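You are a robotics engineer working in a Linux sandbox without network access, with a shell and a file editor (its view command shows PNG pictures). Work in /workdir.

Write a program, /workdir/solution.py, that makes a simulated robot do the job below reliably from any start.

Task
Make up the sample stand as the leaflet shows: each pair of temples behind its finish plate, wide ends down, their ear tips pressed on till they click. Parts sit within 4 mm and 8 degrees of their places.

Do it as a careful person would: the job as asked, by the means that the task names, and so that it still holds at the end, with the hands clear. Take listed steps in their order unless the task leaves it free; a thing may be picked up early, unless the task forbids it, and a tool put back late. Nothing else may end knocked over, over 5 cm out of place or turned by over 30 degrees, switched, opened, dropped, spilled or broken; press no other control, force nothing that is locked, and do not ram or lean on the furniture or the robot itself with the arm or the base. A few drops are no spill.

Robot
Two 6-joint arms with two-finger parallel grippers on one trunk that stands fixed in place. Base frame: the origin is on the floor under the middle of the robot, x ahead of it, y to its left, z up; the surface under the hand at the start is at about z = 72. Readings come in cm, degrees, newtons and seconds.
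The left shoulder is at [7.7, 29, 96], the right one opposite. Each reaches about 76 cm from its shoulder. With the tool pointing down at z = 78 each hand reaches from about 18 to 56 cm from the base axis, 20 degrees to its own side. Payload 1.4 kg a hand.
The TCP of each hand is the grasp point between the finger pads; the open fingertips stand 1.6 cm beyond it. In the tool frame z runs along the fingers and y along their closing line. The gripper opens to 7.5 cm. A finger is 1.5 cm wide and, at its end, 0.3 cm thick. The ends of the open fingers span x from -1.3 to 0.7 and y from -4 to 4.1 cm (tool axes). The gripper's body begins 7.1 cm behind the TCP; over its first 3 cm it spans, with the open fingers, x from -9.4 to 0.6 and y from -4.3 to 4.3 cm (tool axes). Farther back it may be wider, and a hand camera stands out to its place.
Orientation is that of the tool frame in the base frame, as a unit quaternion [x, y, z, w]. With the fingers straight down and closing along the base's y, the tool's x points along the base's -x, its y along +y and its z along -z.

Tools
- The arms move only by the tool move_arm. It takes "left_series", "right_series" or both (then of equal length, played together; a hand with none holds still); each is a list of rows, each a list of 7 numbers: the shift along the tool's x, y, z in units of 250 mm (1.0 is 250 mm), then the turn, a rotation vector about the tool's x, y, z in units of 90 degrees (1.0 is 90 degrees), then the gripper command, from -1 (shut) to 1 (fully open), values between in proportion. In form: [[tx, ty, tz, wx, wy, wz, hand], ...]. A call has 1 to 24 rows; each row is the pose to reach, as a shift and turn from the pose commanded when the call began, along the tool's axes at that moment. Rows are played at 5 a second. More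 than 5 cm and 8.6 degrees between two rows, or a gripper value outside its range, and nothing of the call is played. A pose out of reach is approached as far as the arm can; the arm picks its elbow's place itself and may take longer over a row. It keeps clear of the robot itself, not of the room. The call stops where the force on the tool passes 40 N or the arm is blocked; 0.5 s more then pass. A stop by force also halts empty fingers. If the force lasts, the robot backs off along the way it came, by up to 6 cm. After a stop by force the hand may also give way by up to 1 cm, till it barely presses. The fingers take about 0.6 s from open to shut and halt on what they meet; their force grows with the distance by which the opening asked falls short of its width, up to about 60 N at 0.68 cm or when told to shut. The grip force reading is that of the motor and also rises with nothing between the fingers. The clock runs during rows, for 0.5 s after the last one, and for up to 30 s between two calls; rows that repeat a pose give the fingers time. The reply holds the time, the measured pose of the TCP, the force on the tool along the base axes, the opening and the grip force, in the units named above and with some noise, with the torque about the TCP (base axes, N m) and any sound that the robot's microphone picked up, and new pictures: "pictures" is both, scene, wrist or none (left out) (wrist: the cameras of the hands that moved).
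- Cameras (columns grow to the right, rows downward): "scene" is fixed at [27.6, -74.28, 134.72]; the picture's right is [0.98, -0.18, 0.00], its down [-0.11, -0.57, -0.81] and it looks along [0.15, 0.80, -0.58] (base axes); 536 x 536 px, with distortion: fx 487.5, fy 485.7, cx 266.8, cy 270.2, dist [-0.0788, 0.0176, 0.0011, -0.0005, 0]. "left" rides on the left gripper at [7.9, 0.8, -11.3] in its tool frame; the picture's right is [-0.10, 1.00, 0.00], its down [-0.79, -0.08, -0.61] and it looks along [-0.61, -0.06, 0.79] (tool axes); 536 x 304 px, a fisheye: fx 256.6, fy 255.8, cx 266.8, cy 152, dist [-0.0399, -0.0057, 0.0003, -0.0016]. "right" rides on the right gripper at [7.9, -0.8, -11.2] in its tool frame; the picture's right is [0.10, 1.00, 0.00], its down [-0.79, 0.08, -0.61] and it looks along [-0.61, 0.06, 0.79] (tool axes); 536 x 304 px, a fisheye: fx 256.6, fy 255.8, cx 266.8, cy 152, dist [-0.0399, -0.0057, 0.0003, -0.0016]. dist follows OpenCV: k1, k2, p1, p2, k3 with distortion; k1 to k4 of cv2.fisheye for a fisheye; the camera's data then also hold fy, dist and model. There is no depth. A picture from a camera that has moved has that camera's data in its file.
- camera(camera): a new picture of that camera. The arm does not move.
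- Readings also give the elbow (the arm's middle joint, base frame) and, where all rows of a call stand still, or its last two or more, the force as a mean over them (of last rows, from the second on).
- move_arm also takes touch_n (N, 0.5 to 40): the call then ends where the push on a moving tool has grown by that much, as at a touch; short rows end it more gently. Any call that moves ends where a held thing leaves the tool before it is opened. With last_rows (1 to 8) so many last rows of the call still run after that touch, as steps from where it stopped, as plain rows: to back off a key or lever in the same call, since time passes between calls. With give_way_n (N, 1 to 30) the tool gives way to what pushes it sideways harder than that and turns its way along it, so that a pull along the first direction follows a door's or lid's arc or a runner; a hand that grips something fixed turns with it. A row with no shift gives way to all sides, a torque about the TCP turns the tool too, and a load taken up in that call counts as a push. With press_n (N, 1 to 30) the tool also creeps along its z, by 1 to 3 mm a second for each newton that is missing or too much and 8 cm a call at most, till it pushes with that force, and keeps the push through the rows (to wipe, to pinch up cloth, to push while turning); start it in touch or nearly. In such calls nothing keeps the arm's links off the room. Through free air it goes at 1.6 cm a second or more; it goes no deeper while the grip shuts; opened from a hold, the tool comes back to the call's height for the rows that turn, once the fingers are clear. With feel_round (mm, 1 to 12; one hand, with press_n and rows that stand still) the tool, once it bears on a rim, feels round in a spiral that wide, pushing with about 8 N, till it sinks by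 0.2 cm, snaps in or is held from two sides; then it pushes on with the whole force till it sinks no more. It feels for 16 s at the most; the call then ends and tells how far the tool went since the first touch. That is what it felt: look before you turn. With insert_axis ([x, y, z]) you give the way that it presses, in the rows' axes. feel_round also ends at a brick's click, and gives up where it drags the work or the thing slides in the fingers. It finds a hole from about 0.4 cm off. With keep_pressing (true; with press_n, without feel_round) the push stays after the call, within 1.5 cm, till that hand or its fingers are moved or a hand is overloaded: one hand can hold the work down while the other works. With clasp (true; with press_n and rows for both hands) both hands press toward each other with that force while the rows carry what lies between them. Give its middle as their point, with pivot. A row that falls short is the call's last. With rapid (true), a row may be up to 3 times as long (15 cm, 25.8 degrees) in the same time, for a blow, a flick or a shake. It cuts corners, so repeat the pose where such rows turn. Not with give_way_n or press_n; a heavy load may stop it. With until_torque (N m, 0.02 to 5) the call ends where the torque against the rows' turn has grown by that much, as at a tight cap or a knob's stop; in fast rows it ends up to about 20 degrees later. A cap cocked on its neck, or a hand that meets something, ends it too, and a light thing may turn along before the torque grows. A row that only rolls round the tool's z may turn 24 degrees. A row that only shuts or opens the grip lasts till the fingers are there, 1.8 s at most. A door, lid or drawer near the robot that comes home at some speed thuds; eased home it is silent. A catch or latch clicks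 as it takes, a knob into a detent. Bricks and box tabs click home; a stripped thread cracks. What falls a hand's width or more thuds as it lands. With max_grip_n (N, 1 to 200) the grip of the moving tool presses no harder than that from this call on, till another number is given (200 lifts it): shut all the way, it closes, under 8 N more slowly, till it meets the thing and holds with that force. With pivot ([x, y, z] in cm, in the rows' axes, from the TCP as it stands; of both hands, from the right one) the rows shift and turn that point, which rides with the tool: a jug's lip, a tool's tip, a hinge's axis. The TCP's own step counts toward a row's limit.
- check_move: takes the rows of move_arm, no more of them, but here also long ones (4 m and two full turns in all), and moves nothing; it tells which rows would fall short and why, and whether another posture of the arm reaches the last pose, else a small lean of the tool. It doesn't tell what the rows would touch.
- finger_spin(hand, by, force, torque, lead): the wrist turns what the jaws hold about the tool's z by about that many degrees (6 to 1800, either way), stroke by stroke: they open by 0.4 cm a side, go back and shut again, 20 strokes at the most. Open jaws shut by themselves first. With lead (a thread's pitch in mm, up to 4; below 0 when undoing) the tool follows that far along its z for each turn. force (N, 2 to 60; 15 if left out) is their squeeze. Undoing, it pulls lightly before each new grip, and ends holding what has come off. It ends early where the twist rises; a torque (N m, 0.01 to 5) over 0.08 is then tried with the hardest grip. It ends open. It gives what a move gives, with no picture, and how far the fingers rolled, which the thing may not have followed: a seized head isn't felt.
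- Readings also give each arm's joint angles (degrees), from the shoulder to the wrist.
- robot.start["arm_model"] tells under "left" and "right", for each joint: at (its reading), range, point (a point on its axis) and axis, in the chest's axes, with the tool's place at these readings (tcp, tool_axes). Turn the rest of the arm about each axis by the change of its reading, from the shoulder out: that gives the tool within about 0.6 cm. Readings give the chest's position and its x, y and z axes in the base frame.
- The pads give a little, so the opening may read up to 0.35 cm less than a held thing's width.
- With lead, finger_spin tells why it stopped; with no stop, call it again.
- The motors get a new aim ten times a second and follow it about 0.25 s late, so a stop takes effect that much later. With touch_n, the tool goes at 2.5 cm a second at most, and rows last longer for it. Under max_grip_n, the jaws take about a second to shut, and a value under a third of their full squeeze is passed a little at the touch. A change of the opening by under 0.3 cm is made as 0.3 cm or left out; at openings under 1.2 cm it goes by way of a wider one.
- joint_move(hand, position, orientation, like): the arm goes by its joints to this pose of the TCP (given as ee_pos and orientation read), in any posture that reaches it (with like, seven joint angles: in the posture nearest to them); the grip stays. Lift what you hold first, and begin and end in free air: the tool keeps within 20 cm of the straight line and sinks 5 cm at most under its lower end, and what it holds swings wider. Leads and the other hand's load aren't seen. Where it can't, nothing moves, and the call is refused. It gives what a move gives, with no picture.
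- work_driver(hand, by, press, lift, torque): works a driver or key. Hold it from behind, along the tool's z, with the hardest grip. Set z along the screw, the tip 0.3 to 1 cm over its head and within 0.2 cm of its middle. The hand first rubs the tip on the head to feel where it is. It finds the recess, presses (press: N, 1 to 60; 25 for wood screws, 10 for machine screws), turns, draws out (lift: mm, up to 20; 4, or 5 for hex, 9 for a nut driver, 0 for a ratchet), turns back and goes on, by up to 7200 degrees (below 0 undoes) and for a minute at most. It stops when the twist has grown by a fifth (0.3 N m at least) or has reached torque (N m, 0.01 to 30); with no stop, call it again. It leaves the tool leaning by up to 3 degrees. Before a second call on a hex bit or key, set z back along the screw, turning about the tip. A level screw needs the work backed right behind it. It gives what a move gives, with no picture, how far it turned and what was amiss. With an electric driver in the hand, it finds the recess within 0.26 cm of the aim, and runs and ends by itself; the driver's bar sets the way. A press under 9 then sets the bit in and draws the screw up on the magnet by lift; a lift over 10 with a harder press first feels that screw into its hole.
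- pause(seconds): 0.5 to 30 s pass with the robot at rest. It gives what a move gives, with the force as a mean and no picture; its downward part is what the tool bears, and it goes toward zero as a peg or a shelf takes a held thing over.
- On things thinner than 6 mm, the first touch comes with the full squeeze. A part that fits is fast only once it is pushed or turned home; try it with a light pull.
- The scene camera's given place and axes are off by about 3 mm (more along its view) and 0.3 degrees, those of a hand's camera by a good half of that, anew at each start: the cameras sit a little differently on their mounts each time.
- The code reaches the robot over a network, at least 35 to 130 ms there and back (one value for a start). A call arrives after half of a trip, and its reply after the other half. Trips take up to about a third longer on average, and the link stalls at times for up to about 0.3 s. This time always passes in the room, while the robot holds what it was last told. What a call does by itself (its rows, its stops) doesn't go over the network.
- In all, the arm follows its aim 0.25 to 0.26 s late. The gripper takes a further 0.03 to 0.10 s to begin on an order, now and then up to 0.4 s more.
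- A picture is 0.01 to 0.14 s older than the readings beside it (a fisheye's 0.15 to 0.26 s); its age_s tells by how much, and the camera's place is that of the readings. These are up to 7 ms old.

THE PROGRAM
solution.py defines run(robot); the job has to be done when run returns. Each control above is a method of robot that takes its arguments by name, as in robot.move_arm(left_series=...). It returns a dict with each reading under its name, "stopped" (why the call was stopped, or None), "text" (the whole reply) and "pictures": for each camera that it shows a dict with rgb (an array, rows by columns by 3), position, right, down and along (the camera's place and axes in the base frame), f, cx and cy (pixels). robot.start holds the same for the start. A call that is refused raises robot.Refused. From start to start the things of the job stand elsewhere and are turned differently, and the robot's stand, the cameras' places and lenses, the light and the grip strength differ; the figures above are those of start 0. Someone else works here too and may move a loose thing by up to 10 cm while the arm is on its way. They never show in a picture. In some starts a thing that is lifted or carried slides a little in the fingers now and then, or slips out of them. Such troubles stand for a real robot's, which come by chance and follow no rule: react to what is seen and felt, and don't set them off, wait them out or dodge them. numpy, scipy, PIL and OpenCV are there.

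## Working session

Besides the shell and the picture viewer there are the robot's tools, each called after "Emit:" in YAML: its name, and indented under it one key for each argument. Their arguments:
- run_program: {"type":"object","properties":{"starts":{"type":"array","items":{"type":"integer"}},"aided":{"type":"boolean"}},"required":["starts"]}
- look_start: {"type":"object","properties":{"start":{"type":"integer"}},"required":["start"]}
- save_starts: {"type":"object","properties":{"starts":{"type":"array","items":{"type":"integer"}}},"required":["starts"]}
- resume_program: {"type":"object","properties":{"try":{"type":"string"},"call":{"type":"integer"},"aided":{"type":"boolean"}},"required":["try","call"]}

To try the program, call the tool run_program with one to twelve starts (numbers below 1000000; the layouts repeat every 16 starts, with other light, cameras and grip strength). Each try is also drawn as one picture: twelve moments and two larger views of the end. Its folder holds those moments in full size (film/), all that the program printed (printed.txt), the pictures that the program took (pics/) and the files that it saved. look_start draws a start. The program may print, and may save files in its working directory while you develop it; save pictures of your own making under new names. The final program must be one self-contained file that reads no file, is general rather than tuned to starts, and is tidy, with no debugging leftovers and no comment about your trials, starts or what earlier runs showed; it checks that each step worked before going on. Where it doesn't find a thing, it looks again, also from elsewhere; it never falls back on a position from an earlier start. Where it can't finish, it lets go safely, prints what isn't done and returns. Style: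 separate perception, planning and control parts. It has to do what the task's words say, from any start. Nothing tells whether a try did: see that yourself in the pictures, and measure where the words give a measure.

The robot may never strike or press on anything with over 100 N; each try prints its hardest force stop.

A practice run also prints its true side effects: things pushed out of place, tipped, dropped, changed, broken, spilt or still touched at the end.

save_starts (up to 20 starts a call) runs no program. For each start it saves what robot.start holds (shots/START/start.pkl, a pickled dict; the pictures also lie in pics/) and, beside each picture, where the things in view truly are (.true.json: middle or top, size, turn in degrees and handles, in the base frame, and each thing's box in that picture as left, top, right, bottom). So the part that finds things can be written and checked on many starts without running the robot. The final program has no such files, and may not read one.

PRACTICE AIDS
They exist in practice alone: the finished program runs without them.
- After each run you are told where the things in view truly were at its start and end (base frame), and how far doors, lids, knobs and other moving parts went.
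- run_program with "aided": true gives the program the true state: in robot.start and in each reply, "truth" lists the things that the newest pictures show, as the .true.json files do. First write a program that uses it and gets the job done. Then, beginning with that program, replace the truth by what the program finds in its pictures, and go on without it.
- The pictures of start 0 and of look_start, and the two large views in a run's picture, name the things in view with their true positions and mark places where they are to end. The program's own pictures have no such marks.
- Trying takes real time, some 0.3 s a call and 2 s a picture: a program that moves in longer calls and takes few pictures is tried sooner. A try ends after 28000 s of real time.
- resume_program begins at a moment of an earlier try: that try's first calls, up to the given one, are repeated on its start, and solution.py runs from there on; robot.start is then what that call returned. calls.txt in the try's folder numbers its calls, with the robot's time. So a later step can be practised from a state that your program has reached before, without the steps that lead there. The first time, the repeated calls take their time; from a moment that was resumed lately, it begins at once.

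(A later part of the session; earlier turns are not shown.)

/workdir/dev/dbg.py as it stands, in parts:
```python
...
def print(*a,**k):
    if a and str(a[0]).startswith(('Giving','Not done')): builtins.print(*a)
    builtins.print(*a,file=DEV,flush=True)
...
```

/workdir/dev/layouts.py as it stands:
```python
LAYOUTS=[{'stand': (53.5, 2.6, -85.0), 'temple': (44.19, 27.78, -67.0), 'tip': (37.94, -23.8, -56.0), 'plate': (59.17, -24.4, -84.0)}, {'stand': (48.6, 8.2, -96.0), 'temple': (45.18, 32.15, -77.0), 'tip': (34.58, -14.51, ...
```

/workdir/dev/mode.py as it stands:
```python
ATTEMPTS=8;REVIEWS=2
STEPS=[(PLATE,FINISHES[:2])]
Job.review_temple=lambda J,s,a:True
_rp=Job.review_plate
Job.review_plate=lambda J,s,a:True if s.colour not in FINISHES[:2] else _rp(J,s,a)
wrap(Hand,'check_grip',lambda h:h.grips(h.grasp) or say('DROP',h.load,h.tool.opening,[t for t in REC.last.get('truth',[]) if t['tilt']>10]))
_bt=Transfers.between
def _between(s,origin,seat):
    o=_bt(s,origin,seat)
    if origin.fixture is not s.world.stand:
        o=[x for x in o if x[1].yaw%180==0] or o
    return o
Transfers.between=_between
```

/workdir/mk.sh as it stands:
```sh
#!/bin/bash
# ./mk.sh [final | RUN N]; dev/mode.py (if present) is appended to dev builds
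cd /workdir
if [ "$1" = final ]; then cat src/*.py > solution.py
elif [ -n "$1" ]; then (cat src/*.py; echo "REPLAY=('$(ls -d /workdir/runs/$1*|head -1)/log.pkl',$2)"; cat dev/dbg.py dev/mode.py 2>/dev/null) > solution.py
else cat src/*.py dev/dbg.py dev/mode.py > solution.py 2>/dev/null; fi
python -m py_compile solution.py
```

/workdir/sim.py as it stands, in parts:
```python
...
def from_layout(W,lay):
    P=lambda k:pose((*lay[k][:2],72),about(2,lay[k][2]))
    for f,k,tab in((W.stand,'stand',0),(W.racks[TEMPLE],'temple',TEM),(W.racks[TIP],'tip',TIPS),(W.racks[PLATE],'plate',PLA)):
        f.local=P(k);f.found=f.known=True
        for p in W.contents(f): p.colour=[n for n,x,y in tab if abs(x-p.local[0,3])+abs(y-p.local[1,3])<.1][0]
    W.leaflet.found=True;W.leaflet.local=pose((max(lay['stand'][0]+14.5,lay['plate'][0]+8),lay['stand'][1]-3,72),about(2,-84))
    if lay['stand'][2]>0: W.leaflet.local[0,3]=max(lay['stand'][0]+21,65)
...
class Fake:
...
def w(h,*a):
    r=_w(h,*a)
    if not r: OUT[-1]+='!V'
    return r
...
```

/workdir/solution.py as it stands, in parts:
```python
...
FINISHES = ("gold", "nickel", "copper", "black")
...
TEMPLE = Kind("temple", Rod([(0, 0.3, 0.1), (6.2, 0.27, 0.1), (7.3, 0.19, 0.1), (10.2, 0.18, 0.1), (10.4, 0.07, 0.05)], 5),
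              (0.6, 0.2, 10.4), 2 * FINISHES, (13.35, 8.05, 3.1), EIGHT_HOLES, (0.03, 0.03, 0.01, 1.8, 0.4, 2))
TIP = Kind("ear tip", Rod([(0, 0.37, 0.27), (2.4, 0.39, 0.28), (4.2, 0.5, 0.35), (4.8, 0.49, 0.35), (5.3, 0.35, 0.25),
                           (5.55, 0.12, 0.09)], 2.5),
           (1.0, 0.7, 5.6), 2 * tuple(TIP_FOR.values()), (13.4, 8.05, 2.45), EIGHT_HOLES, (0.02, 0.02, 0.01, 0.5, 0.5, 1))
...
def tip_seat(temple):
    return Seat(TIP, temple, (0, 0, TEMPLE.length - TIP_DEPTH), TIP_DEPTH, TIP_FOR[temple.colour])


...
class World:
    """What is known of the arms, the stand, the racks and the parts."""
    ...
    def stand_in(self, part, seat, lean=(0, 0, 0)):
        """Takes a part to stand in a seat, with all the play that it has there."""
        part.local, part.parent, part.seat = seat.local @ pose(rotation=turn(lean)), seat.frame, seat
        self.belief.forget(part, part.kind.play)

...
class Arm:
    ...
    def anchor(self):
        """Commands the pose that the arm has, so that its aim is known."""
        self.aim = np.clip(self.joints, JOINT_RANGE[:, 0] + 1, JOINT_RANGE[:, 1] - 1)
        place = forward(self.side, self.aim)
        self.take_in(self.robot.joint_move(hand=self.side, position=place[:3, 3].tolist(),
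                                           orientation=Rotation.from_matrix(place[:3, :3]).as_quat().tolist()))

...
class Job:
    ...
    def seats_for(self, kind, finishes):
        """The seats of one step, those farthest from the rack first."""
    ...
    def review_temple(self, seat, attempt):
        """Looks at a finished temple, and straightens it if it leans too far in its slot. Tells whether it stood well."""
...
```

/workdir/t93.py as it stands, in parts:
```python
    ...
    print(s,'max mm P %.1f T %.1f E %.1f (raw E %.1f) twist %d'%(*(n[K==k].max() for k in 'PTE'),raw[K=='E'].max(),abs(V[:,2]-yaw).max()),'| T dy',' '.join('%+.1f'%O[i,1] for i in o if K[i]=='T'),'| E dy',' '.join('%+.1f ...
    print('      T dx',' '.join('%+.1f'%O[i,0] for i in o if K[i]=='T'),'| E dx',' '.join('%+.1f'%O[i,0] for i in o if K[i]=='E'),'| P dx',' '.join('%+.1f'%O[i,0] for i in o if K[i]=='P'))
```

```bash
cd /workdir; cat > t99.py <<'EOF'
import sys
exec(open('sim.py').read().split("if __name__")[0])
World.agreement=lambda *a:0.5
R=Fake();J=Job(R);W=J.world;from_layout(W,LAYOUTS[11])
for seat in W.seats:
    if seat.colour:
        p=next(p for p in W.parts if p.kind is seat.kind and p.colour==seat.colour and p.parent is not W.stand);W.stand_in(p,seat)
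        if seat.kind is TEMPLE:
            q=tip_seat(p);t=next(t for t in W.parts if t.kind is TIP and t.colour==q.colour and t.parent is W.racks[TIP]);W.stand_in(t,q)
for h in J.hands.values(): h.arm.anchor()
seats=J.seats_for(TEMPLE,FINISHES);OUT.append('')
print(J.review_temple(seats[0],0))
_a=World.allow_for_toppling
for lean in ((1,2.7,0),(2.7,0,0)):
    World.allow_for_toppling=lambda w,p,tip:w.stand_in(tip.parent,tip.parent.seat,lean)
    print(J.review_temple(seats[3],0),OUT)
EOF
timeout 40 python t99.py && ./mk.sh final && cp solution.py dev/solution_045.py && diff dev/solution_044.py solution.py | grep '^>' | awk 'length>135'
```

```text
True
False ['', 'Sr90/24/r0|77']
False ['', 'Sr90/24/r0|77', 'Sr180/24/r-7|74']
```

Emit:
run_program:
  starts: [236,237,238,239,240,241,242,243,244,245]

```text
start 236: the program ran to its end; ended at 2485 s after 1691 calls; force stops 0; side effects: none; picture: runs/045_start236/film.png
truly, at the start (base frame, cm): sample stand middle [53.0, 3.5, 73.9], turned -85.0 degrees; gold finish plate middle [61.3, -20.7, 74.8], turned -90.0 degrees; gold temple middle [41.9, 26.7, 78.4], turned -96.0 degrees; gold temple middle [37.6, 24.0, 78.4], turned -96.0 degrees; nickel finish plate middle [57.3, -20.7, 74.8], turned -90.0 degrees; nickel temple middle [38.6, 30.3, 78.4], turned -96.0 degrees; nickel temple middle [41.2, 20.3, 78.4], turned -96.0 degrees; copper finish plate middle [61.3, -26.1, 74.8], turned -90.0 degrees; copper temple middle [37.2, 20.8, 78.4], turned -96.0 degrees; copper temple middle [42.3, 29.9, 78.4], turned -96.0 degrees; black finish plate middle [57.3, -26.1, 74.8], turned -90.0 degrees; black temple middle [41.6, 23.5, 78.4], turned -96.0 degrees; black temple middle [38.3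, 27.1, 78.4], turned -96.0 degrees; brown ear tip middle [44.1, -21.9, 76.0], turned -86.0 degrees; brown ear tip middle [48.3, -24.8, 76.0], turned -86.0 degrees; blue ear tip middle [47.8, -18.5, 76.0], turned -86.0 degrees
truly, at the end (base frame, cm): sample stand middle [53.0, 3.5, 73.9], turned -85.0 degrees; gold finish plate middle [49.4, 14.0, 75.6], turned -85.0 degrees; gold temple middle [54.9, 12.9, 79.2], turned -87.0 degrees; gold temple middle [54.3, 16.1, 79.2], turned -85.0 degrees; nickel finish plate middle [50.0, 6.9, 75.6], turned -84.0 degrees; nickel temple middle [55.0, 8.9, 79.2], turned -85.0 degrees; copper finish plate middle [50.7, -0.3, 75.6], turned -85.0 degrees; copper temple middle [56.1, -1.4, 79.2], turned -85.0 degrees; black finish plate middle [51.4, -7.5, 75.6], turned -86.0 degrees; black temple middle [56.3, -5.4, 79.2], turned -83.0 degrees; black temple middle [56.6, -8.6, 79.2], turned -82.0 degrees; brown ear tip middle [54.3, 16.0, 84.4], turned -85.0 degrees; brown ear tip middle [55.1, 12.9, 84.4], turned -87.0 degrees; blue ear tip middle [55.2, 5.7, 84.4], turned -85.0 degrees; blue ear tip middle [54.9, 8.9, 84.4], turned -85.0 degrees; green ear tip middle [55.6, 1.7, 84.4], turned -85.0 degrees
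Trying again: the red ear tip went past its temple
Trying again: the nickel plate can't be put down as it is held
Trying again: the nickel plate can't be put down as it is held

start 237: the program ran to its end; ended at 3155 s after 2103 calls; force stops 0; side effects: none; picture: runs/045_start237/film.png
truly, at the start (base frame, cm): sample stand middle [54.7, 11.6, 73.9], turned -107.0 degrees; gold finish plate middle [63.9, -10.0, 74.8], turned -98.0 degrees; gold temple middle [55.9, 37.0, 78.4], turned -91.0 degrees; gold temple middle [51.9, 33.9, 78.4], turned -91.0 degrees; nickel finish plate middle [59.9, -9.5, 74.8], turned -98.0 degrees; nickel temple middle [52.4, 40.3, 78.4], turned -91.0 degrees; nickel temple middle [55.8, 30.6, 78.4], turned -91.0 degrees; copper finish plate middle [63.2, -15.4, 74.8], turned -98.0 degrees; copper temple middle [51.8, 30.7, 78.4], turned -91.0 degrees; copper temple middle [56.0, 40.2, 78.4], turned -91.0 degrees; black finish plate middle [59.2, -14.8, 74.8], turned -98.0 degrees; black temple middle [55.9, 33.8, 78.4], turned -91.0 degrees; black temple middle [52.3, 37.1, 78.4], turned -91.0 degrees; brown ear tip middle [47.5, -13.2, 76.0], turned -97.0 degrees; brown ear tip middle [51.1, -16.8, 76.0], turned -97.0 degrees; blue ear tip middle [51.9, -10.4, 76.0], turned -97.0 degrees
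truly, at the end (base frame, cm): sample stand middle [54.7, 11.6, 73.9], turned -107.0 degrees; gold finish plate middle [55.3, 22.7, 75.6], turned -106.0 degrees; gold temple middle [60.6, 22.8, 79.2], turned -103.0 degrees; gold temple middle [59.9, 19.7, 79.2], turned -102.0 degrees; nickel finish plate middle [53.2, 15.9, 75.6], turned -106.0 degrees; nickel temple middle [57.9, 12.8, 79.2], turned -108.0 degrees; nickel temple middle [58.8, 15.8, 79.2], turned -107.0 degrees; copper finish plate middle [51.2, 9.0, 75.6], turned -107.0 degrees; copper temple middle [56.5, 9.0, 79.2], turned -110.0 degrees; black finish plate middle [49.1, 2.0, 75.6], turned -107.0 degrees; black temple middle [54.5, 2.1, 79.2], turned -107.0 degrees; brown ear tip middle [60.5, 22.8, 84.4], turned -103.0 degrees; brown ear tip middle [60.0, 19.6, 84.4], turned -102.0 degrees; blue ear tip middle [59.0, 15.8, 84.4], turned -107.0 degrees; blue ear tip middle [57.9, 12.7, 84.4], turned -108.0 degrees; green ear tip middle [56.4, 9.0, 84.4], turned -110.0 degrees
Trying again: the nickel temple went past its place
Trying again: the brown ear tip went past its temple
Trying again: the blue ear tip went past its temple

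start 238: the program ran to its end; ended at 2163 s after 1501 calls; force stops 0; side effects: none; picture: runs/045_start238/film.png
truly, at the start (base frame, cm): sample stand middle [50.3, 2.8, 73.9], turned -82.0 degrees; gold finish plate middle [58.2, -22.7, 74.8], turned -90.0 degrees; gold temple middle [58.9, 28.0, 78.4], turned -116.0 degrees; gold temple middle [53.9, 26.9, 78.4], turned -116.0 degrees; nickel finish plate middle [54.2, -22.7, 74.8], turned -90.0 degrees; nickel temple middle [57.1, 32.5, 78.4], turned -116.0 degrees; nickel temple middle [56.1, 22.2, 78.4], turned -116.0 degrees; copper finish plate middle [58.2, -28.1, 74.8], turned -90.0 degrees; copper temple middle [52.5, 24.0, 78.4], turned -116.0 degrees; copper temple middle [60.3, 30.8, 78.4], turned -116.0 degrees; black finish plate middle [54.2, -28.1, 74.8], turned -90.0 degrees; black temple middle [57.5, 25.1, 78.4], turned -116.0 degrees; black temple middle [55.7, 29.6, 78.4], turned -116.0 degrees; brown ear tip middle [43.4, -22.2, 76.0], turned -99.0 degrees; brown ear tip middle [46.8, -26.0, 76.0], turned -99.0 degrees; blue ear tip middle [47.9, -19.7, 76.0], turned -99.0 degrees
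truly, at the end (base frame, cm): sample stand middle [50.3, 2.8, 73.9], turned -82.0 degrees; gold finish plate middle [46.2, 13.1, 75.6], turned -82.0 degrees; gold temple middle [50.9, 15.4, 79.2], turned -82.0 degrees; gold temple middle [51.6, 12.3, 79.2], turned -82.0 degrees; nickel finish plate middle [47.2, 6.0, 75.6], turned -82.0 degrees; nickel temple middle [52.5, 5.2, 79.2], turned -82.0 degrees; nickel temple middle [52.3, 8.4, 79.2], turned -82.0 degrees; copper finish plate middle [48.2, -1.1, 75.6], turned -81.0 degrees; copper temple middle [53.3, 1.2, 79.2], turned -83.0 degrees; copper temple middle [53.5, -2.0, 79.2], turned -82.0 degrees; black finish plate middle [49.3, -8.3, 75.6], turned -82.0 degrees; black temple middle [54.1, -5.9, 79.2], turned -82.0 degrees; black temple middle [54.6, -9.1, 79.2], turned -81.0 degrees; brown ear tip middle [50.8, 15.4, 84.4], turned -82.0 degrees; brown ear tip middle [51.6, 12.3, 84.4], turned -82.0 degrees; blue ear tip middle [52.4, 8.4, 84.4], turned -82.0 degrees
Trying again: the nickel temple does not go home

start 239: the program ran to its end; ended at 2170 s after 1388 calls; force stops 0; side effects: none; picture: runs/045_start239/film.png
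truly, at the start (base frame, cm): sample stand middle [63.7, 2.1, 73.9], turned -93.0 degrees; gold finish plate middle [62.7, -20.1, 74.8], turned -102.0 degrees; gold temple middle [55.1, 29.2, 78.4], turned -83.0 degrees; gold temple middle [51.6, 25.5, 78.4], turned -83.0 degrees; nickel finish plate middle [58.8, -19.2, 74.8], turned -102.0 degrees; nickel temple middle [51.1, 31.9, 78.4], turned -83.0 degrees; nickel temple middle [55.9, 22.8, 78.4], turned -83.0 degrees; copper finish plate middle [61.6, -25.3, 74.8], turned -102.0 degrees; copper temple middle [52.0, 22.3, 78.4], turned -83.0 degrees; copper temple middle [54.8, 32.3, 78.4], turned -83.0 degrees; black finish plate middle [57.7, -24.5, 74.8], turned -102.0 degrees; black temple middle [55.5, 26.0, 78.4], turned -83.0 degrees; black temple middle [51.5, 28.7, 78.4], turned -83.0 degrees; brown ear tip middle [42.3, -18.8, 76.0], turned -95.0 degrees; brown ear tip middle [46.0, -22.4, 76.0], turned -95.0 degrees; blue ear tip middle [46.6, -16.0, 76.0], turned -95.0 degrees
truly, at the end (base frame, cm): sample stand middle [47.9, 3.0, 73.9], turned -91.0 degrees; gold finish plate middle [45.4, 13.8, 75.6], turned -91.0 degrees; gold temple middle [50.8, 15.3, 79.2], turned -92.0 degrees; gold temple middle [50.5, 12.2, 79.2], turned -91.0 degrees; nickel finish plate middle [45.3, 6.6, 75.6], turned -91.0 degrees; nickel temple middle [50.4, 4.9, 79.2], turned -92.0 degrees; nickel temple middle [50.7, 8.1, 79.2], turned -93.0 degrees; copper finish plate middle [45.2, -0.7, 75.6], turned -91.0 degrees; copper temple middle [50.4, 0.9, 79.2], turned -91.0 degrees; copper temple middle [50.3, -2.3, 79.2], turned -91.0 degrees; black finish plate middle [45.1, -7.9, 75.6], turned -91.0 degrees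; black temple middle [50.3, -6.3, 79.2], turned -90.0 degrees; black temple middle [50.2, -9.5, 79.2], turned -91.0 degrees; brown ear tip middle [51.0, 15.3, 84.4], turned -92.0 degrees; brown ear tip middle [50.5, 12.2, 84.4], turned -91.0 degrees; blue ear tip middle [50.8, 8.1, 84.4], turned -91.0 degrees

start 240: the program ran to its end; ended at 1788 s after 1219 calls; force stops 0; side effects: none; picture: runs/045_start240/film.png
truly, at the start (base frame, cm): sample stand middle [53.5, 2.6, 73.9], turned -85.0 degrees; gold finish plate middle [60.9, -21.5, 74.8], turned -84.0 degrees; gold temple middle [45.3, 30.0, 78.4], turned -67.0 degrees; gold temple middle [42.9, 25.5, 78.4], turned -67.0 degrees; nickel finish plate middle [56.9, -21.9, 74.8], turned -84.0 degrees; nickel temple middle [40.7, 31.5, 78.4], turned -67.0 degrees; nickel temple middle [47.8, 24.1, 78.4], turned -67.0 degrees; copper finish plate middle [61.4, -26.9, 74.8], turned -84.0 degrees; copper temple middle [44.1, 22.5, 78.4], turned -67.0 degrees; copper temple middle [44.1, 32.9, 78.4], turned -67.0 degrees; black finish plate middle [57.5, -27.3, 74.8], turned -84.0 degrees; black temple middle [46.6, 27.1, 78.4], turned -67.0 degrees; black temple middle [42.0, 28.6, 78.4], turned -67.0 degrees; brown ear tip middle [35.4, -23.6, 76.0], turned -56.0 degrees; brown ear tip middle [40.5, -24.0, 76.0], turned -56.0 degrees; blue ear tip middle [36.9, -18.7, 76.0], turned -56.0 degrees
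truly, at the end (base frame, cm): sample stand middle [53.5, 2.6, 73.9], turned -85.0 degrees; gold finish plate middle [50.0, 13.1, 75.6], turned -86.0 degrees; gold temple middle [55.4, 12.1, 79.2], turned -84.0 degrees; gold temple middle [55.1, 15.2, 79.2], turned -84.0 degrees; nickel finish plate middle [50.6, 6.0, 75.6], turned -86.0 degrees; nickel temple middle [55.8, 4.8, 79.2], turned -86.0 degrees; nickel temple middle [55.6, 8.0, 79.2], turned -86.0 degrees; copper finish plate middle [51.2, -1.2, 75.6], turned -85.0 degrees; copper temple middle [56.4, -2.3, 79.2], turned -85.0 degrees; copper temple middle [56.4, 0.9, 79.2], turned -85.0 degrees; black finish plate middle [51.9, -8.3, 75.6], turned -85.0 degrees; black temple middle [56.9, -6.3, 79.2], turned -83.0 degrees; black temple middle [57.0, -9.5, 79.2], turned -82.0 degrees; brown ear tip middle [55.1, 15.2, 84.4], turned -84.0 degrees; brown ear tip middle [55.5, 12.1, 84.4], turned -84.0 degrees; blue ear tip middle [55.7, 4.8, 84.4], turned -86.0 degrees

start 241: the program ran to its end; ended at 2325 s after 1506 calls; force stops 0; side effects: none; picture: runs/045_start241/film.png
truly, at the start (base frame, cm): sample stand middle [48.6, 8.2, 73.9], turned -96.0 degrees; gold finish plate middle [54.0, -13.1, 74.8], turned -56.0 degrees; gold temple middle [46.7, 34.1, 78.4], turned -77.0 degrees; gold temple middle [43.5, 30.1, 78.4], turned -77.0 degrees; nickel finish plate middle [50.7, -15.4, 74.8], turned -56.0 degrees; nickel temple middle [42.4, 36.5, 78.4], turned -77.0 degrees; nickel temple middle [48.1, 27.9, 78.4], turned -77.0 degrees; copper finish plate middle [57.0, -17.6, 74.8], turned -56.0 degrees; copper temple middle [44.2, 27.0, 78.4], turned -77.0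 degrees; copper temple middle [46.0, 37.3, 78.4], turned -77.0 degrees; black finish plate middle [53.7, -19.8, 74.8], turned -56.0 degrees; black temple middle [47.4, 31.0, 78.4], turned -77.0 degrees; black temple middle [43.1, 33.3, 78.4], turned -77.0 degrees; brown ear tip middle [32.8, -12.7, 76.0], turned -97.0 degrees; brown ear tip middle [36.4, -16.3, 76.0], turned -97.0 degrees; blue ear tip middle [37.1, -10.0, 76.0], turned -97.0 degrees
truly, at the end (base frame, cm): sample stand middle [48.7, 8.2, 73.9], turned -95.0 degrees; gold finish plate middle [47.1, 19.3, 75.6], turned -95.0 degrees; gold temple middle [52.4, 20.3, 79.2], turned -95.0 degrees; gold temple middle [52.0, 17.1, 79.2], turned -95.0 degrees; nickel finish plate middle [46.4, 12.1, 75.6], turned -95.0 degrees; nickel temple middle [51.8, 13.1, 79.2], turned -97.0 degrees; nickel temple middle [51.3, 10.0, 79.2], turned -96.0 degrees; copper finish plate middle [45.7, 4.9, 75.6], turned -96.0 degrees; copper temple middle [50.9, 6.0, 79.2], turned -96.0 degrees; black finish plate middle [45.0, -2.3, 75.6], turned -96.0 degrees; brown ear tip middle [52.3, 20.3, 84.4], turned -95.0 degrees; brown ear tip middle [52.0, 17.2, 84.4], turned -96.0 degrees; blue ear tip middle [52.0, 13.1, 84.4], turned -97.0 degrees; blue ear tip middle [51.2, 10.0, 84.4], turned -96.0 degrees; green ear tip middle [50.8, 6.0, 84.4], turned -96.0 degrees; green ear tip middle [50.5, 2.8, 84.4], turned -95.0 degrees
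Trying again: the green ear tip went past its temple

start 242: the program ran to its end; ended at 1888 s after 1271 calls; force stops 0; side effects: none; picture: runs/045_start242/film.png
truly, at the start (base frame, cm): sample stand middle [47.5, 1.9, 73.9], turned -78.0 degrees; gold finish plate middle [61.4, -21.5, 74.8], turned -109.0 degrees; gold temple middle [51.1, 28.6, 78.4], turned -85.0 degrees; gold temple middle [47.4, 25.0, 78.4], turned -85.0 degrees; nickel finish plate middle [57.6, -20.2, 74.8], turned -109.0 degrees; nickel temple middle [47.2, 31.5, 78.4], turned -85.0 degrees; nickel temple middle [51.6, 22.2, 78.4], turned -85.0 degrees; copper finish plate middle [59.6, -26.6, 74.8], turned -109.0 degrees; copper temple middle [47.6, 21.9, 78.4], turned -85.0 degrees; copper temple middle [50.8, 31.8, 78.4], turned -85.0 degrees; black finish plate middle [55.8, -25.3, 74.8], turned -109.0 degrees; black temple middle [51.4, 25.4, 78.4], turned -85.0 degrees; black temple middle [47.4, 28.3, 78.4], turned -85.0 degrees; brown ear tip middle [43.1, -21.1, 76.0], turned -82.0 degrees; brown ear tip middle [47.5, -23.7, 76.0], turned -82.0 degrees; blue ear tip middle [46.6, -17.4, 76.0], turned -82.0 degrees
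truly, at the end (base frame, cm): sample stand middle [47.5, 1.9, 73.9], turned -78.0 degrees; gold finish plate middle [42.7, 11.9, 75.6], turned -78.0 degrees; gold temple middle [47.3, 14.6, 79.2], turned -78.0 degrees; gold temple middle [48.1, 11.5, 79.2], turned -79.0 degrees; nickel finish plate middle [44.2, 4.8, 75.6], turned -79.0 degrees; nickel temple middle [48.9, 7.5, 79.2], turned -78.0 degrees; nickel temple middle [49.5, 4.4, 79.2], turned -78.0 degrees; copper finish plate middle [45.7, -2.1, 75.6], turned -78.0 degrees; copper temple middle [50.3, 0.5, 79.2], turned -78.0 degrees; black finish plate middle [47.2, -9.2, 75.6], turned -78.0 degrees; black temple middle [51.9, -6.5, 79.2], turned -78.0 degrees; black temple middle [52.5, -9.7, 79.2], turned -78.0 degrees; brown ear tip middle [47.3, 14.6, 84.4], turned -78.0 degrees; brown ear tip middle [48.1, 11.5, 84.4], turned -79.0 degrees; blue ear tip middle [48.8, 7.5, 84.4], turned -78.0 degrees; blue ear tip middle [49.4, 4.4, 84.4], turned -78.0 degrees
Trying again: the blue ear tip went past its temple

start 243: the program ran to its end; ended at 1957 s after 1262 calls; force stops 0; side effects: none; picture: runs/045_start243/film.png
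truly, at the start (base frame, cm): sample stand middle [52.1, 5.8, 73.9], turned -90.0 degrees; gold finish plate middle [56.8, -17.2, 74.8], turned -114.0 degrees; gold temple middle [51.2, 33.4, 78.4], turned -85.0 degrees; gold temple middle [47.5, 29.9, 78.4], turned -85.0 degrees; nickel finish plate middle [53.1, -15.5, 74.8], turned -114.0 degrees; nickel temple middle [47.4, 36.3, 78.4], turned -85.0 degrees; nickel temple middle [51.8, 27.0, 78.4], turned -85.0 degrees; copper finish plate middle [54.5, -22.1, 74.8], turned -114.0 degrees; copper temple middle [47.8, 26.7, 78.4], turned -85.0 degrees; copper temple middle [51.0, 36.6, 78.4], turned -85.0 degrees; black finish plate middle [50.9, -20.4, 74.8], turned -114.0 degrees; black temple middle [51.5, 30.2, 78.4], turned -85.0 degrees; black temple middle [47.6, 33.1, 78.4], turned -85.0 degrees; brown ear tip middle [39.0, -17.2, 76.0], turned -98.0 degrees; brown ear tip middle [42.5, -21.0, 76.0], turned -98.0 degrees; blue ear tip middle [43.4, -14.6, 76.0], turned -98.0 degrees
truly, at the end (base frame, cm): sample stand middle [52.1, 5.7, 73.9], turned -90.0 degrees; gold finish plate middle [49.4, 16.5, 75.6], turned -91.0 degrees; gold temple middle [54.5, 18.2, 79.2], turned -90.0 degrees; gold temple middle [54.5, 14.9, 79.2], turned -92.0 degrees; nickel finish plate middle [49.5, 9.4, 75.6], turned -90.0 degrees; nickel temple middle [54.6, 10.9, 79.2], turned -91.0 degrees; nickel temple middle [54.6, 7.8, 79.2], turned -90.0 degrees; copper finish plate middle [49.6, 2.2, 75.6], turned -90.0 degrees; copper temple middle [54.6, 3.7, 79.2], turned -90.0 degrees; copper temple middle [54.9, 0.6, 79.2], turned -90.0 degrees; black finish plate middle [49.6, -5.1, 75.6], turned -90.0 degrees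; black temple middle [54.9, -3.4, 79.2], turned -90.0 degrees; black temple middle [54.6, -6.7, 79.2], turned -90.0 degrees; brown ear tip middle [54.5, 18.2, 84.4], turned -90.0 degrees; brown ear tip middle [54.4, 14.9, 84.4], turned -92.0 degrees; blue ear tip middle [54.4, 10.9, 84.4], turned -91.0 degrees
Trying again: the stand is not where it was

start 244: the program ran to its end; ended at 1918 s after 1285 calls; force stops 0; side effects: none; picture: runs/045_start244/film.png
truly, at the start (base frame, cm): sample stand middle [52.0, -3.5, 73.9], turned -103.0 degrees; gold finish plate middle [63.9, -25.4, 74.8], turned -84.0 degrees; gold temple middle [49.7, 21.9, 78.4], turned -121.0 degrees; gold temple middle [44.6, 21.2, 78.4], turned -121.0 degrees; nickel finish plate middle [59.9, -25.9, 74.8], turned -84.0 degrees; nickel temple middle [48.2, 26.5, 78.4], turned -121.0 degrees; nickel temple middle [46.4, 16.4, 78.4], turned -121.0 degrees; copper finish plate middle [64.5, -30.8, 74.8], turned -84.0 degrees; copper temple middle [42.9, 18.5, 78.4], turned -121.0 degrees; copper temple middle [51.4, 24.6, 78.4], turned -121.0 degrees; black finish plate middle [60.5, -31.2, 74.8], turned -84.0 degrees; black temple middle [48.0, 19.1, 78.4], turned -121.0 degrees; black temple middle [46.6, 23.8, 78.4], turned -121.0 degrees; brown ear tip middle [42.3, -26.9, 76.0], turned -113.0 degrees; brown ear tip middle [44.7, -31.4, 76.0], turned -113.0 degrees; blue ear tip middle [47.2, -25.5, 76.0], turned -113.0 degrees
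truly, at the end (base frame, cm): sample stand middle [52.0, -3.5, 73.9], turned -103.0 degrees; gold finish plate middle [51.9, 7.7, 75.6], turned -103.0 degrees; gold temple middle [57.4, 8.0, 79.2], turned -103.0 degrees; gold temple middle [56.7, 4.9, 79.2], turned -105.0 degrees; nickel finish plate middle [50.3, 0.6, 75.6], turned -103.0 degrees; nickel temple middle [55.1, -2.1, 79.2], turned -102.0 degrees; nickel temple middle [55.6, 1.1, 79.2], turned -103.0 degrees; copper finish plate middle [48.7, -6.4, 75.6], turned -103.0 degrees; copper temple middle [54.0, -6.0, 79.2], turned -102.0 degrees; copper temple middle [53.3, -9.1, 79.2], turned -103.0 degrees; black finish plate middle [47.1, -13.4, 75.6], turned -103.0 degrees; black temple middle [52.5, -13.0, 79.2], turned -103.0 degrees; black temple middle [51.8, -16.1, 79.2], turned -103.0 degrees; brown ear tip middle [57.5, 8.0, 84.4], turned -103.0 degrees; brown ear tip middle [56.9, 4.9, 84.4], turned -105.0 degrees; blue ear tip middle [55.2, -2.2, 84.4], turned -102.0 degrees
Trying again: the green ear tip did not go in

start 245: the program ran to its end; ended at 2300 s after 1519 calls; force stops 0; side effects: none; picture: runs/045_start245/film.png
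truly, at the start (base frame, cm): sample stand middle [64.0, 3.4, 73.9], turned -85.0 degrees; gold finish plate middle [69.2, -20.5, 74.8], turned -115.0 degrees; gold temple middle [50.4, 22.3, 78.4], turned -75.0 degrees; gold temple middle [47.4, 18.1, 78.4], turned -75.0 degrees; nickel finish plate middle [65.6, -18.8, 74.8], turned -115.0 degrees; nickel temple middle [46.0, 24.4, 78.4], turned -75.0 degrees; nickel temple middle [52.1, 16.1, 78.4], turned -75.0 degrees; copper finish plate middle [66.9, -25.3, 74.8], turned -115.0 degrees; copper temple middle [48.2, 15.1, 78.4], turned -75.0 degrees; copper temple middle [49.5, 25.4, 78.4], turned -75.0 degrees; black finish plate middle [63.3, -23.6, 74.8], turned -115.0 degrees; black temple middle [51.2, 19.2, 78.4], turned -75.0 degrees; black temple middle [46.9, 21.3, 78.4], turned -75.0 degrees; brown ear tip middle [42.6, -16.8, 76.0], turned -98.0 degrees; brown ear tip middle [46.1, -20.5, 76.0], turned -98.0 degrees; blue ear tip middle [47.0, -14.2, 76.0], turned -98.0 degrees
truly, at the end (base frame, cm): sample stand middle [55.5, -4.6, 73.9], turned -94.0 degrees; gold finish plate middle [53.8, 6.4, 75.6], turned -95.0 degrees; gold temple middle [59.0, 7.5, 79.2], turned -94.0 degrees; gold temple middle [59.0, 4.3, 79.2], turned -94.0 degrees; nickel finish plate middle [53.2, -0.8, 75.6], turned -94.0 degrees; nickel temple middle [58.4, -2.9, 79.2], turned -94.0 degrees; nickel temple middle [58.4, 0.4, 79.2], turned -94.0 degrees; copper finish plate middle [52.7, -8.0, 75.6], turned -95.0 degrees; copper temple middle [57.8, -10.0, 79.2], turned -94.0 degrees; copper temple middle [58.1, -6.8, 79.2], turned -94.0 degrees; black finish plate middle [52.1, -15.3, 75.6], turned -95.0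 degrees; black temple middle [57.3, -14.0, 79.2], turned -94.0 degrees; black temple middle [57.3, -17.2, 79.2], turned -94.0 degrees; brown ear tip middle [58.9, 7.5, 84.4], turned -95.0 degrees; brown ear tip middle [59.2, 4.3, 84.4], turned -94.0 degrees; blue ear tip middle [58.3, 0.4, 84.4], turned -94.0 degrees
Trying again: the stand does not follow the fingers
Trying again: the brown ear tip went past its temple
```

```bash
cd /workdir; cmp solution.py dev/solution_045.py && echo same; python - <<'EOF'
s=open('t93.py').read()
D={236:"53.0 3.5 -85|P 49.4 14.0 -85,T 54.9 12.9 -87,T 54.3 16.1 -85,P 50.0 6.9 -84,T 55.0 8.9 -85,P 50.7 -0.3 -85,T 56.1 -1.4 -85,P 51.4 -7.5 -86,T 56.3 -5.4 -83,T 56.6 -8.6 -82,E 54.3 16.0 -85,E 55.1 12.9 -87,E 55.2 5.7 -85,E 54.9 8.9 -85,E 55.6 1.7 -85",
237:"54.7 11.6 -107|P 55.3 22.7 -106,T 60.6 22.8 -103,T 59.9 19.7 -102,P 53.2 15.9 -106,T 57.9 12.8 -108,T 58.8 15.8 -107,P 51.2 9.0 -107,T 56.5 9.0 -110,P 49.1 2.0 -107,T 54.5 2.1 -107,E 60.5 22.8 -103,E 60.0 19.6 -102,E 59.0 15.8 -107,E 57.9 12.7 -108,E 56.4 9.0 -110",
238:"50.3 2.8 -82|P 46.2 13.1 -82,T 50.9 15.4 -82,T 51.6 12.3 -82,P 47.2 6.0 -82,T 52.5 5.2 -82,T 52.3 8.4 -82,P 48.2 -1.1 -81,T 53.3 1.2 -83,T 53.5 -2.0 -82,P 49.3 -8.3 -82,T 54.1 -5.9 -82,T 54.6 -9.1 -81,E 50.8 15.4 -82,E 51.6 12.3 -82,E 52.4 8.4 -82",
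239:"47.9 3.0 -91|P 45.4 13.8 -91,T 50.8 15.3 -92,T 50.5 12.2 -91,P 45.3 6.6 -91,T 50.4 4.9 -92,T 50.7 8.1 -93,P 45.2 -0.7 -91,T 50.4 0.9 -91,T 50.3 -2.3 -91,P 45.1 -7.9 -91,T 50.3 -6.3 -90,T 50.2 -9.5 -91,E 51.0 15.3 -92,E 50.5 12.2 -91,E 50.8 8.1 -91",
240:"53.5 2.6 -85|P 50.0 13.1 -86,T 55.4 12.1 -84,T 55.1 15.2 -84,P 50.6 6.0 -86,T 55.8 4.8 -86,T 55.6 8.0 -86,P 51.2 -1.2 -85,T 56.4 -2.3 -85,T 56.4 0.9 -85,P 51.9 -8.3 -85,T 56.9 -6.3 -83,T 57.0 -9.5 -82,E 55.1 15.2 -84,E 55.5 12.1 -84,E 55.7 4.8 -86",
241:"48.7 8.2 -95|P 47.1 19.3 -95,T 52.4 20.3 -95,T 52.0 17.1 -95,P 46.4 12.1 -95,T 51.8 13.1 -97,T 51.3 10.0 -96,P 45.7 4.9 -96,T 50.9 6.0 -96,P 45.0 -2.3 -96,E 52.3 20.3 -95,E 52.0 17.2 -96,E 52.0 13.1 -97,E 51.2 10.0 -96,E 50.8 6.0 -96,E 50.5 2.8 -95",
242:"47.5 1.9 -78|P 42.7 11.9 -78,T 47.3 14.6 -78,T 48.1 11.5 -79,P 44.2 4.8 -79,T 48.9 7.5 -78,T 49.5 4.4 -78,P 45.7 -2.1 -78,T 50.3 0.5 -78,P 47.2 -9.2 -78,T 51.9 -6.5 -78,T 52.5 -9.7 -78,E 47.3 14.6 -78,E 48.1 11.5 -79,E 48.8 7.5 -78,E 49.4 4.4 -78",
243:"52.1 5.7 -90|P 49.4 16.5 -91,T 54.5 18.2 -90,T 54.5 14.9 -92,P 49.5 9.4 -90,T 54.6 10.9 -91,T 54.6 7.8 -90,P 49.6 2.2 -90,T 54.6 3.7 -90,T 54.9 0.6 -90,P 49.6 -5.1 -90,T 54.9 -3.4 -90,T 54.6 -6.7 -90,E 54.5 18.2 -90,E 54.4 14.9 -92,E 54.4 10.9 -91",
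244:"52.0 -3.5 -103|P 51.9 7.7 -103,T 57.4 8.0 -103,T 56.7 4.9 -105,P 50.3 0.6 -103,T 55.1 -2.1 -102,T 55.6 1.1 -103,P 48.7 -6.4 -103,T 54.0 -6.0 -102,T 53.3 -9.1 -103,P 47.1 -13.4 -103,T 52.5 -13.0 -103,T 51.8 -16.1 -103,E 57.5 8.0 -103,E 56.9 4.9 -105,E 55.2 -2.2 -102",
245:"55.5 -4.6 -94|P 53.8 6.4 -95,T 59.0 7.5 -94,T 59.0 4.3 -94,P 53.2 -0.8 -94,T 58.4 -2.9 -94,T 58.4 0.4 -94,P 52.7 -8.0 -95,T 57.8 -10.0 -94,T 58.1 -6.8 -94,P 52.1 -15.3 -95,T 57.3 -14.0 -94,T 57.3 -17.2 -94,E 58.9 7.5 -95,E 59.2 4.3 -94,E 58.3 0.4 -94"}
import numpy as np
exec(s[s.index('cols='):s.index("    print('      T dx")])
EOF
```

```text
same
236 max mm P 0.8 T 1.7 E 3.7 (raw E 3.1) twist 3 | T dy -1.4 +1.7 -0.9 +0.7 -1.0 -0.9 | E dy -1.5 +3.7 -1.9 -1.8 -1.5
237 max mm P 0.7 T 1.6 E 3.4 (raw E 3.3) twist 5 | T dy -1.5 +0.8 +1.5 +1.5 -0.9 -0.1 | E dy -2.5 +2.0 +3.4 +1.8 -1.8
238 max mm P 0.6 T 1.9 E 2.9 (raw E 3.5) twist 1 | T dy -1.9 +0.6 +1.9 -0.8 +1.4 -1.3 -1.0 -0.6 | E dy -2.9 +0.6 +2.9
239 max mm P 0.8 T 2.0 E 4.0 (raw E 2.9) twist 2 | T dy +2.0 -0.6 +1.9 -0.7 -0.3 -0.9 -0.4 -1.0 | E dy +4.0 -0.6 +2.9
240 max mm P 0.7 T 1.9 E 2.4 (raw E 2.4) twist 3 | T dy +1.1 +1.3 -0.3 -1.2 +1.4 -1.5 -0.1 -1.9 | E dy +1.1 +2.3 -2.2
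241 max mm P 0.8 T 1.5 E 2.7 (raw E 3.4) twist 2 | T dy -0.2 -1.2 +0.7 -1.3 -1.5 | E dy -1.2 -1.3 +2.7 -2.3 -2.5 -2.4
242 max mm P 0.9 T 1.7 E 2.2 (raw E 2.3) twist 1 | T dy -1.2 +0.1 -0.5 -1.2 -1.6 -0.8 -1.7 | E dy -1.2 +0.1 -1.5 -2.2
243 max mm P 0.8 T 2.2 E 3.0 (raw E 3.0) twist 2 | T dy -1.4 -1.6 -0.9 -1.1 -1.4 +1.4 +1.1 -2.1 | E dy -1.4 -2.6 -2.9
244 max mm P 0.4 T 1.4 E 2.9 (raw E 3.0) twist 2 | T dy +0.8 +0.9 -1.3 +1.0 -1.1 -1.0 -0.0 +0.0 | E dy +1.8 +2.9 +2.2
245 max mm P 1.1 T 1.6 E 3.4 (raw E 4.7) twist 1 | T dy -1.1 +1.4 -1.5 +1.1 +1.1 +0.6 -1.2 +1.3 | E dy -2.1 +3.4 -2.5
```

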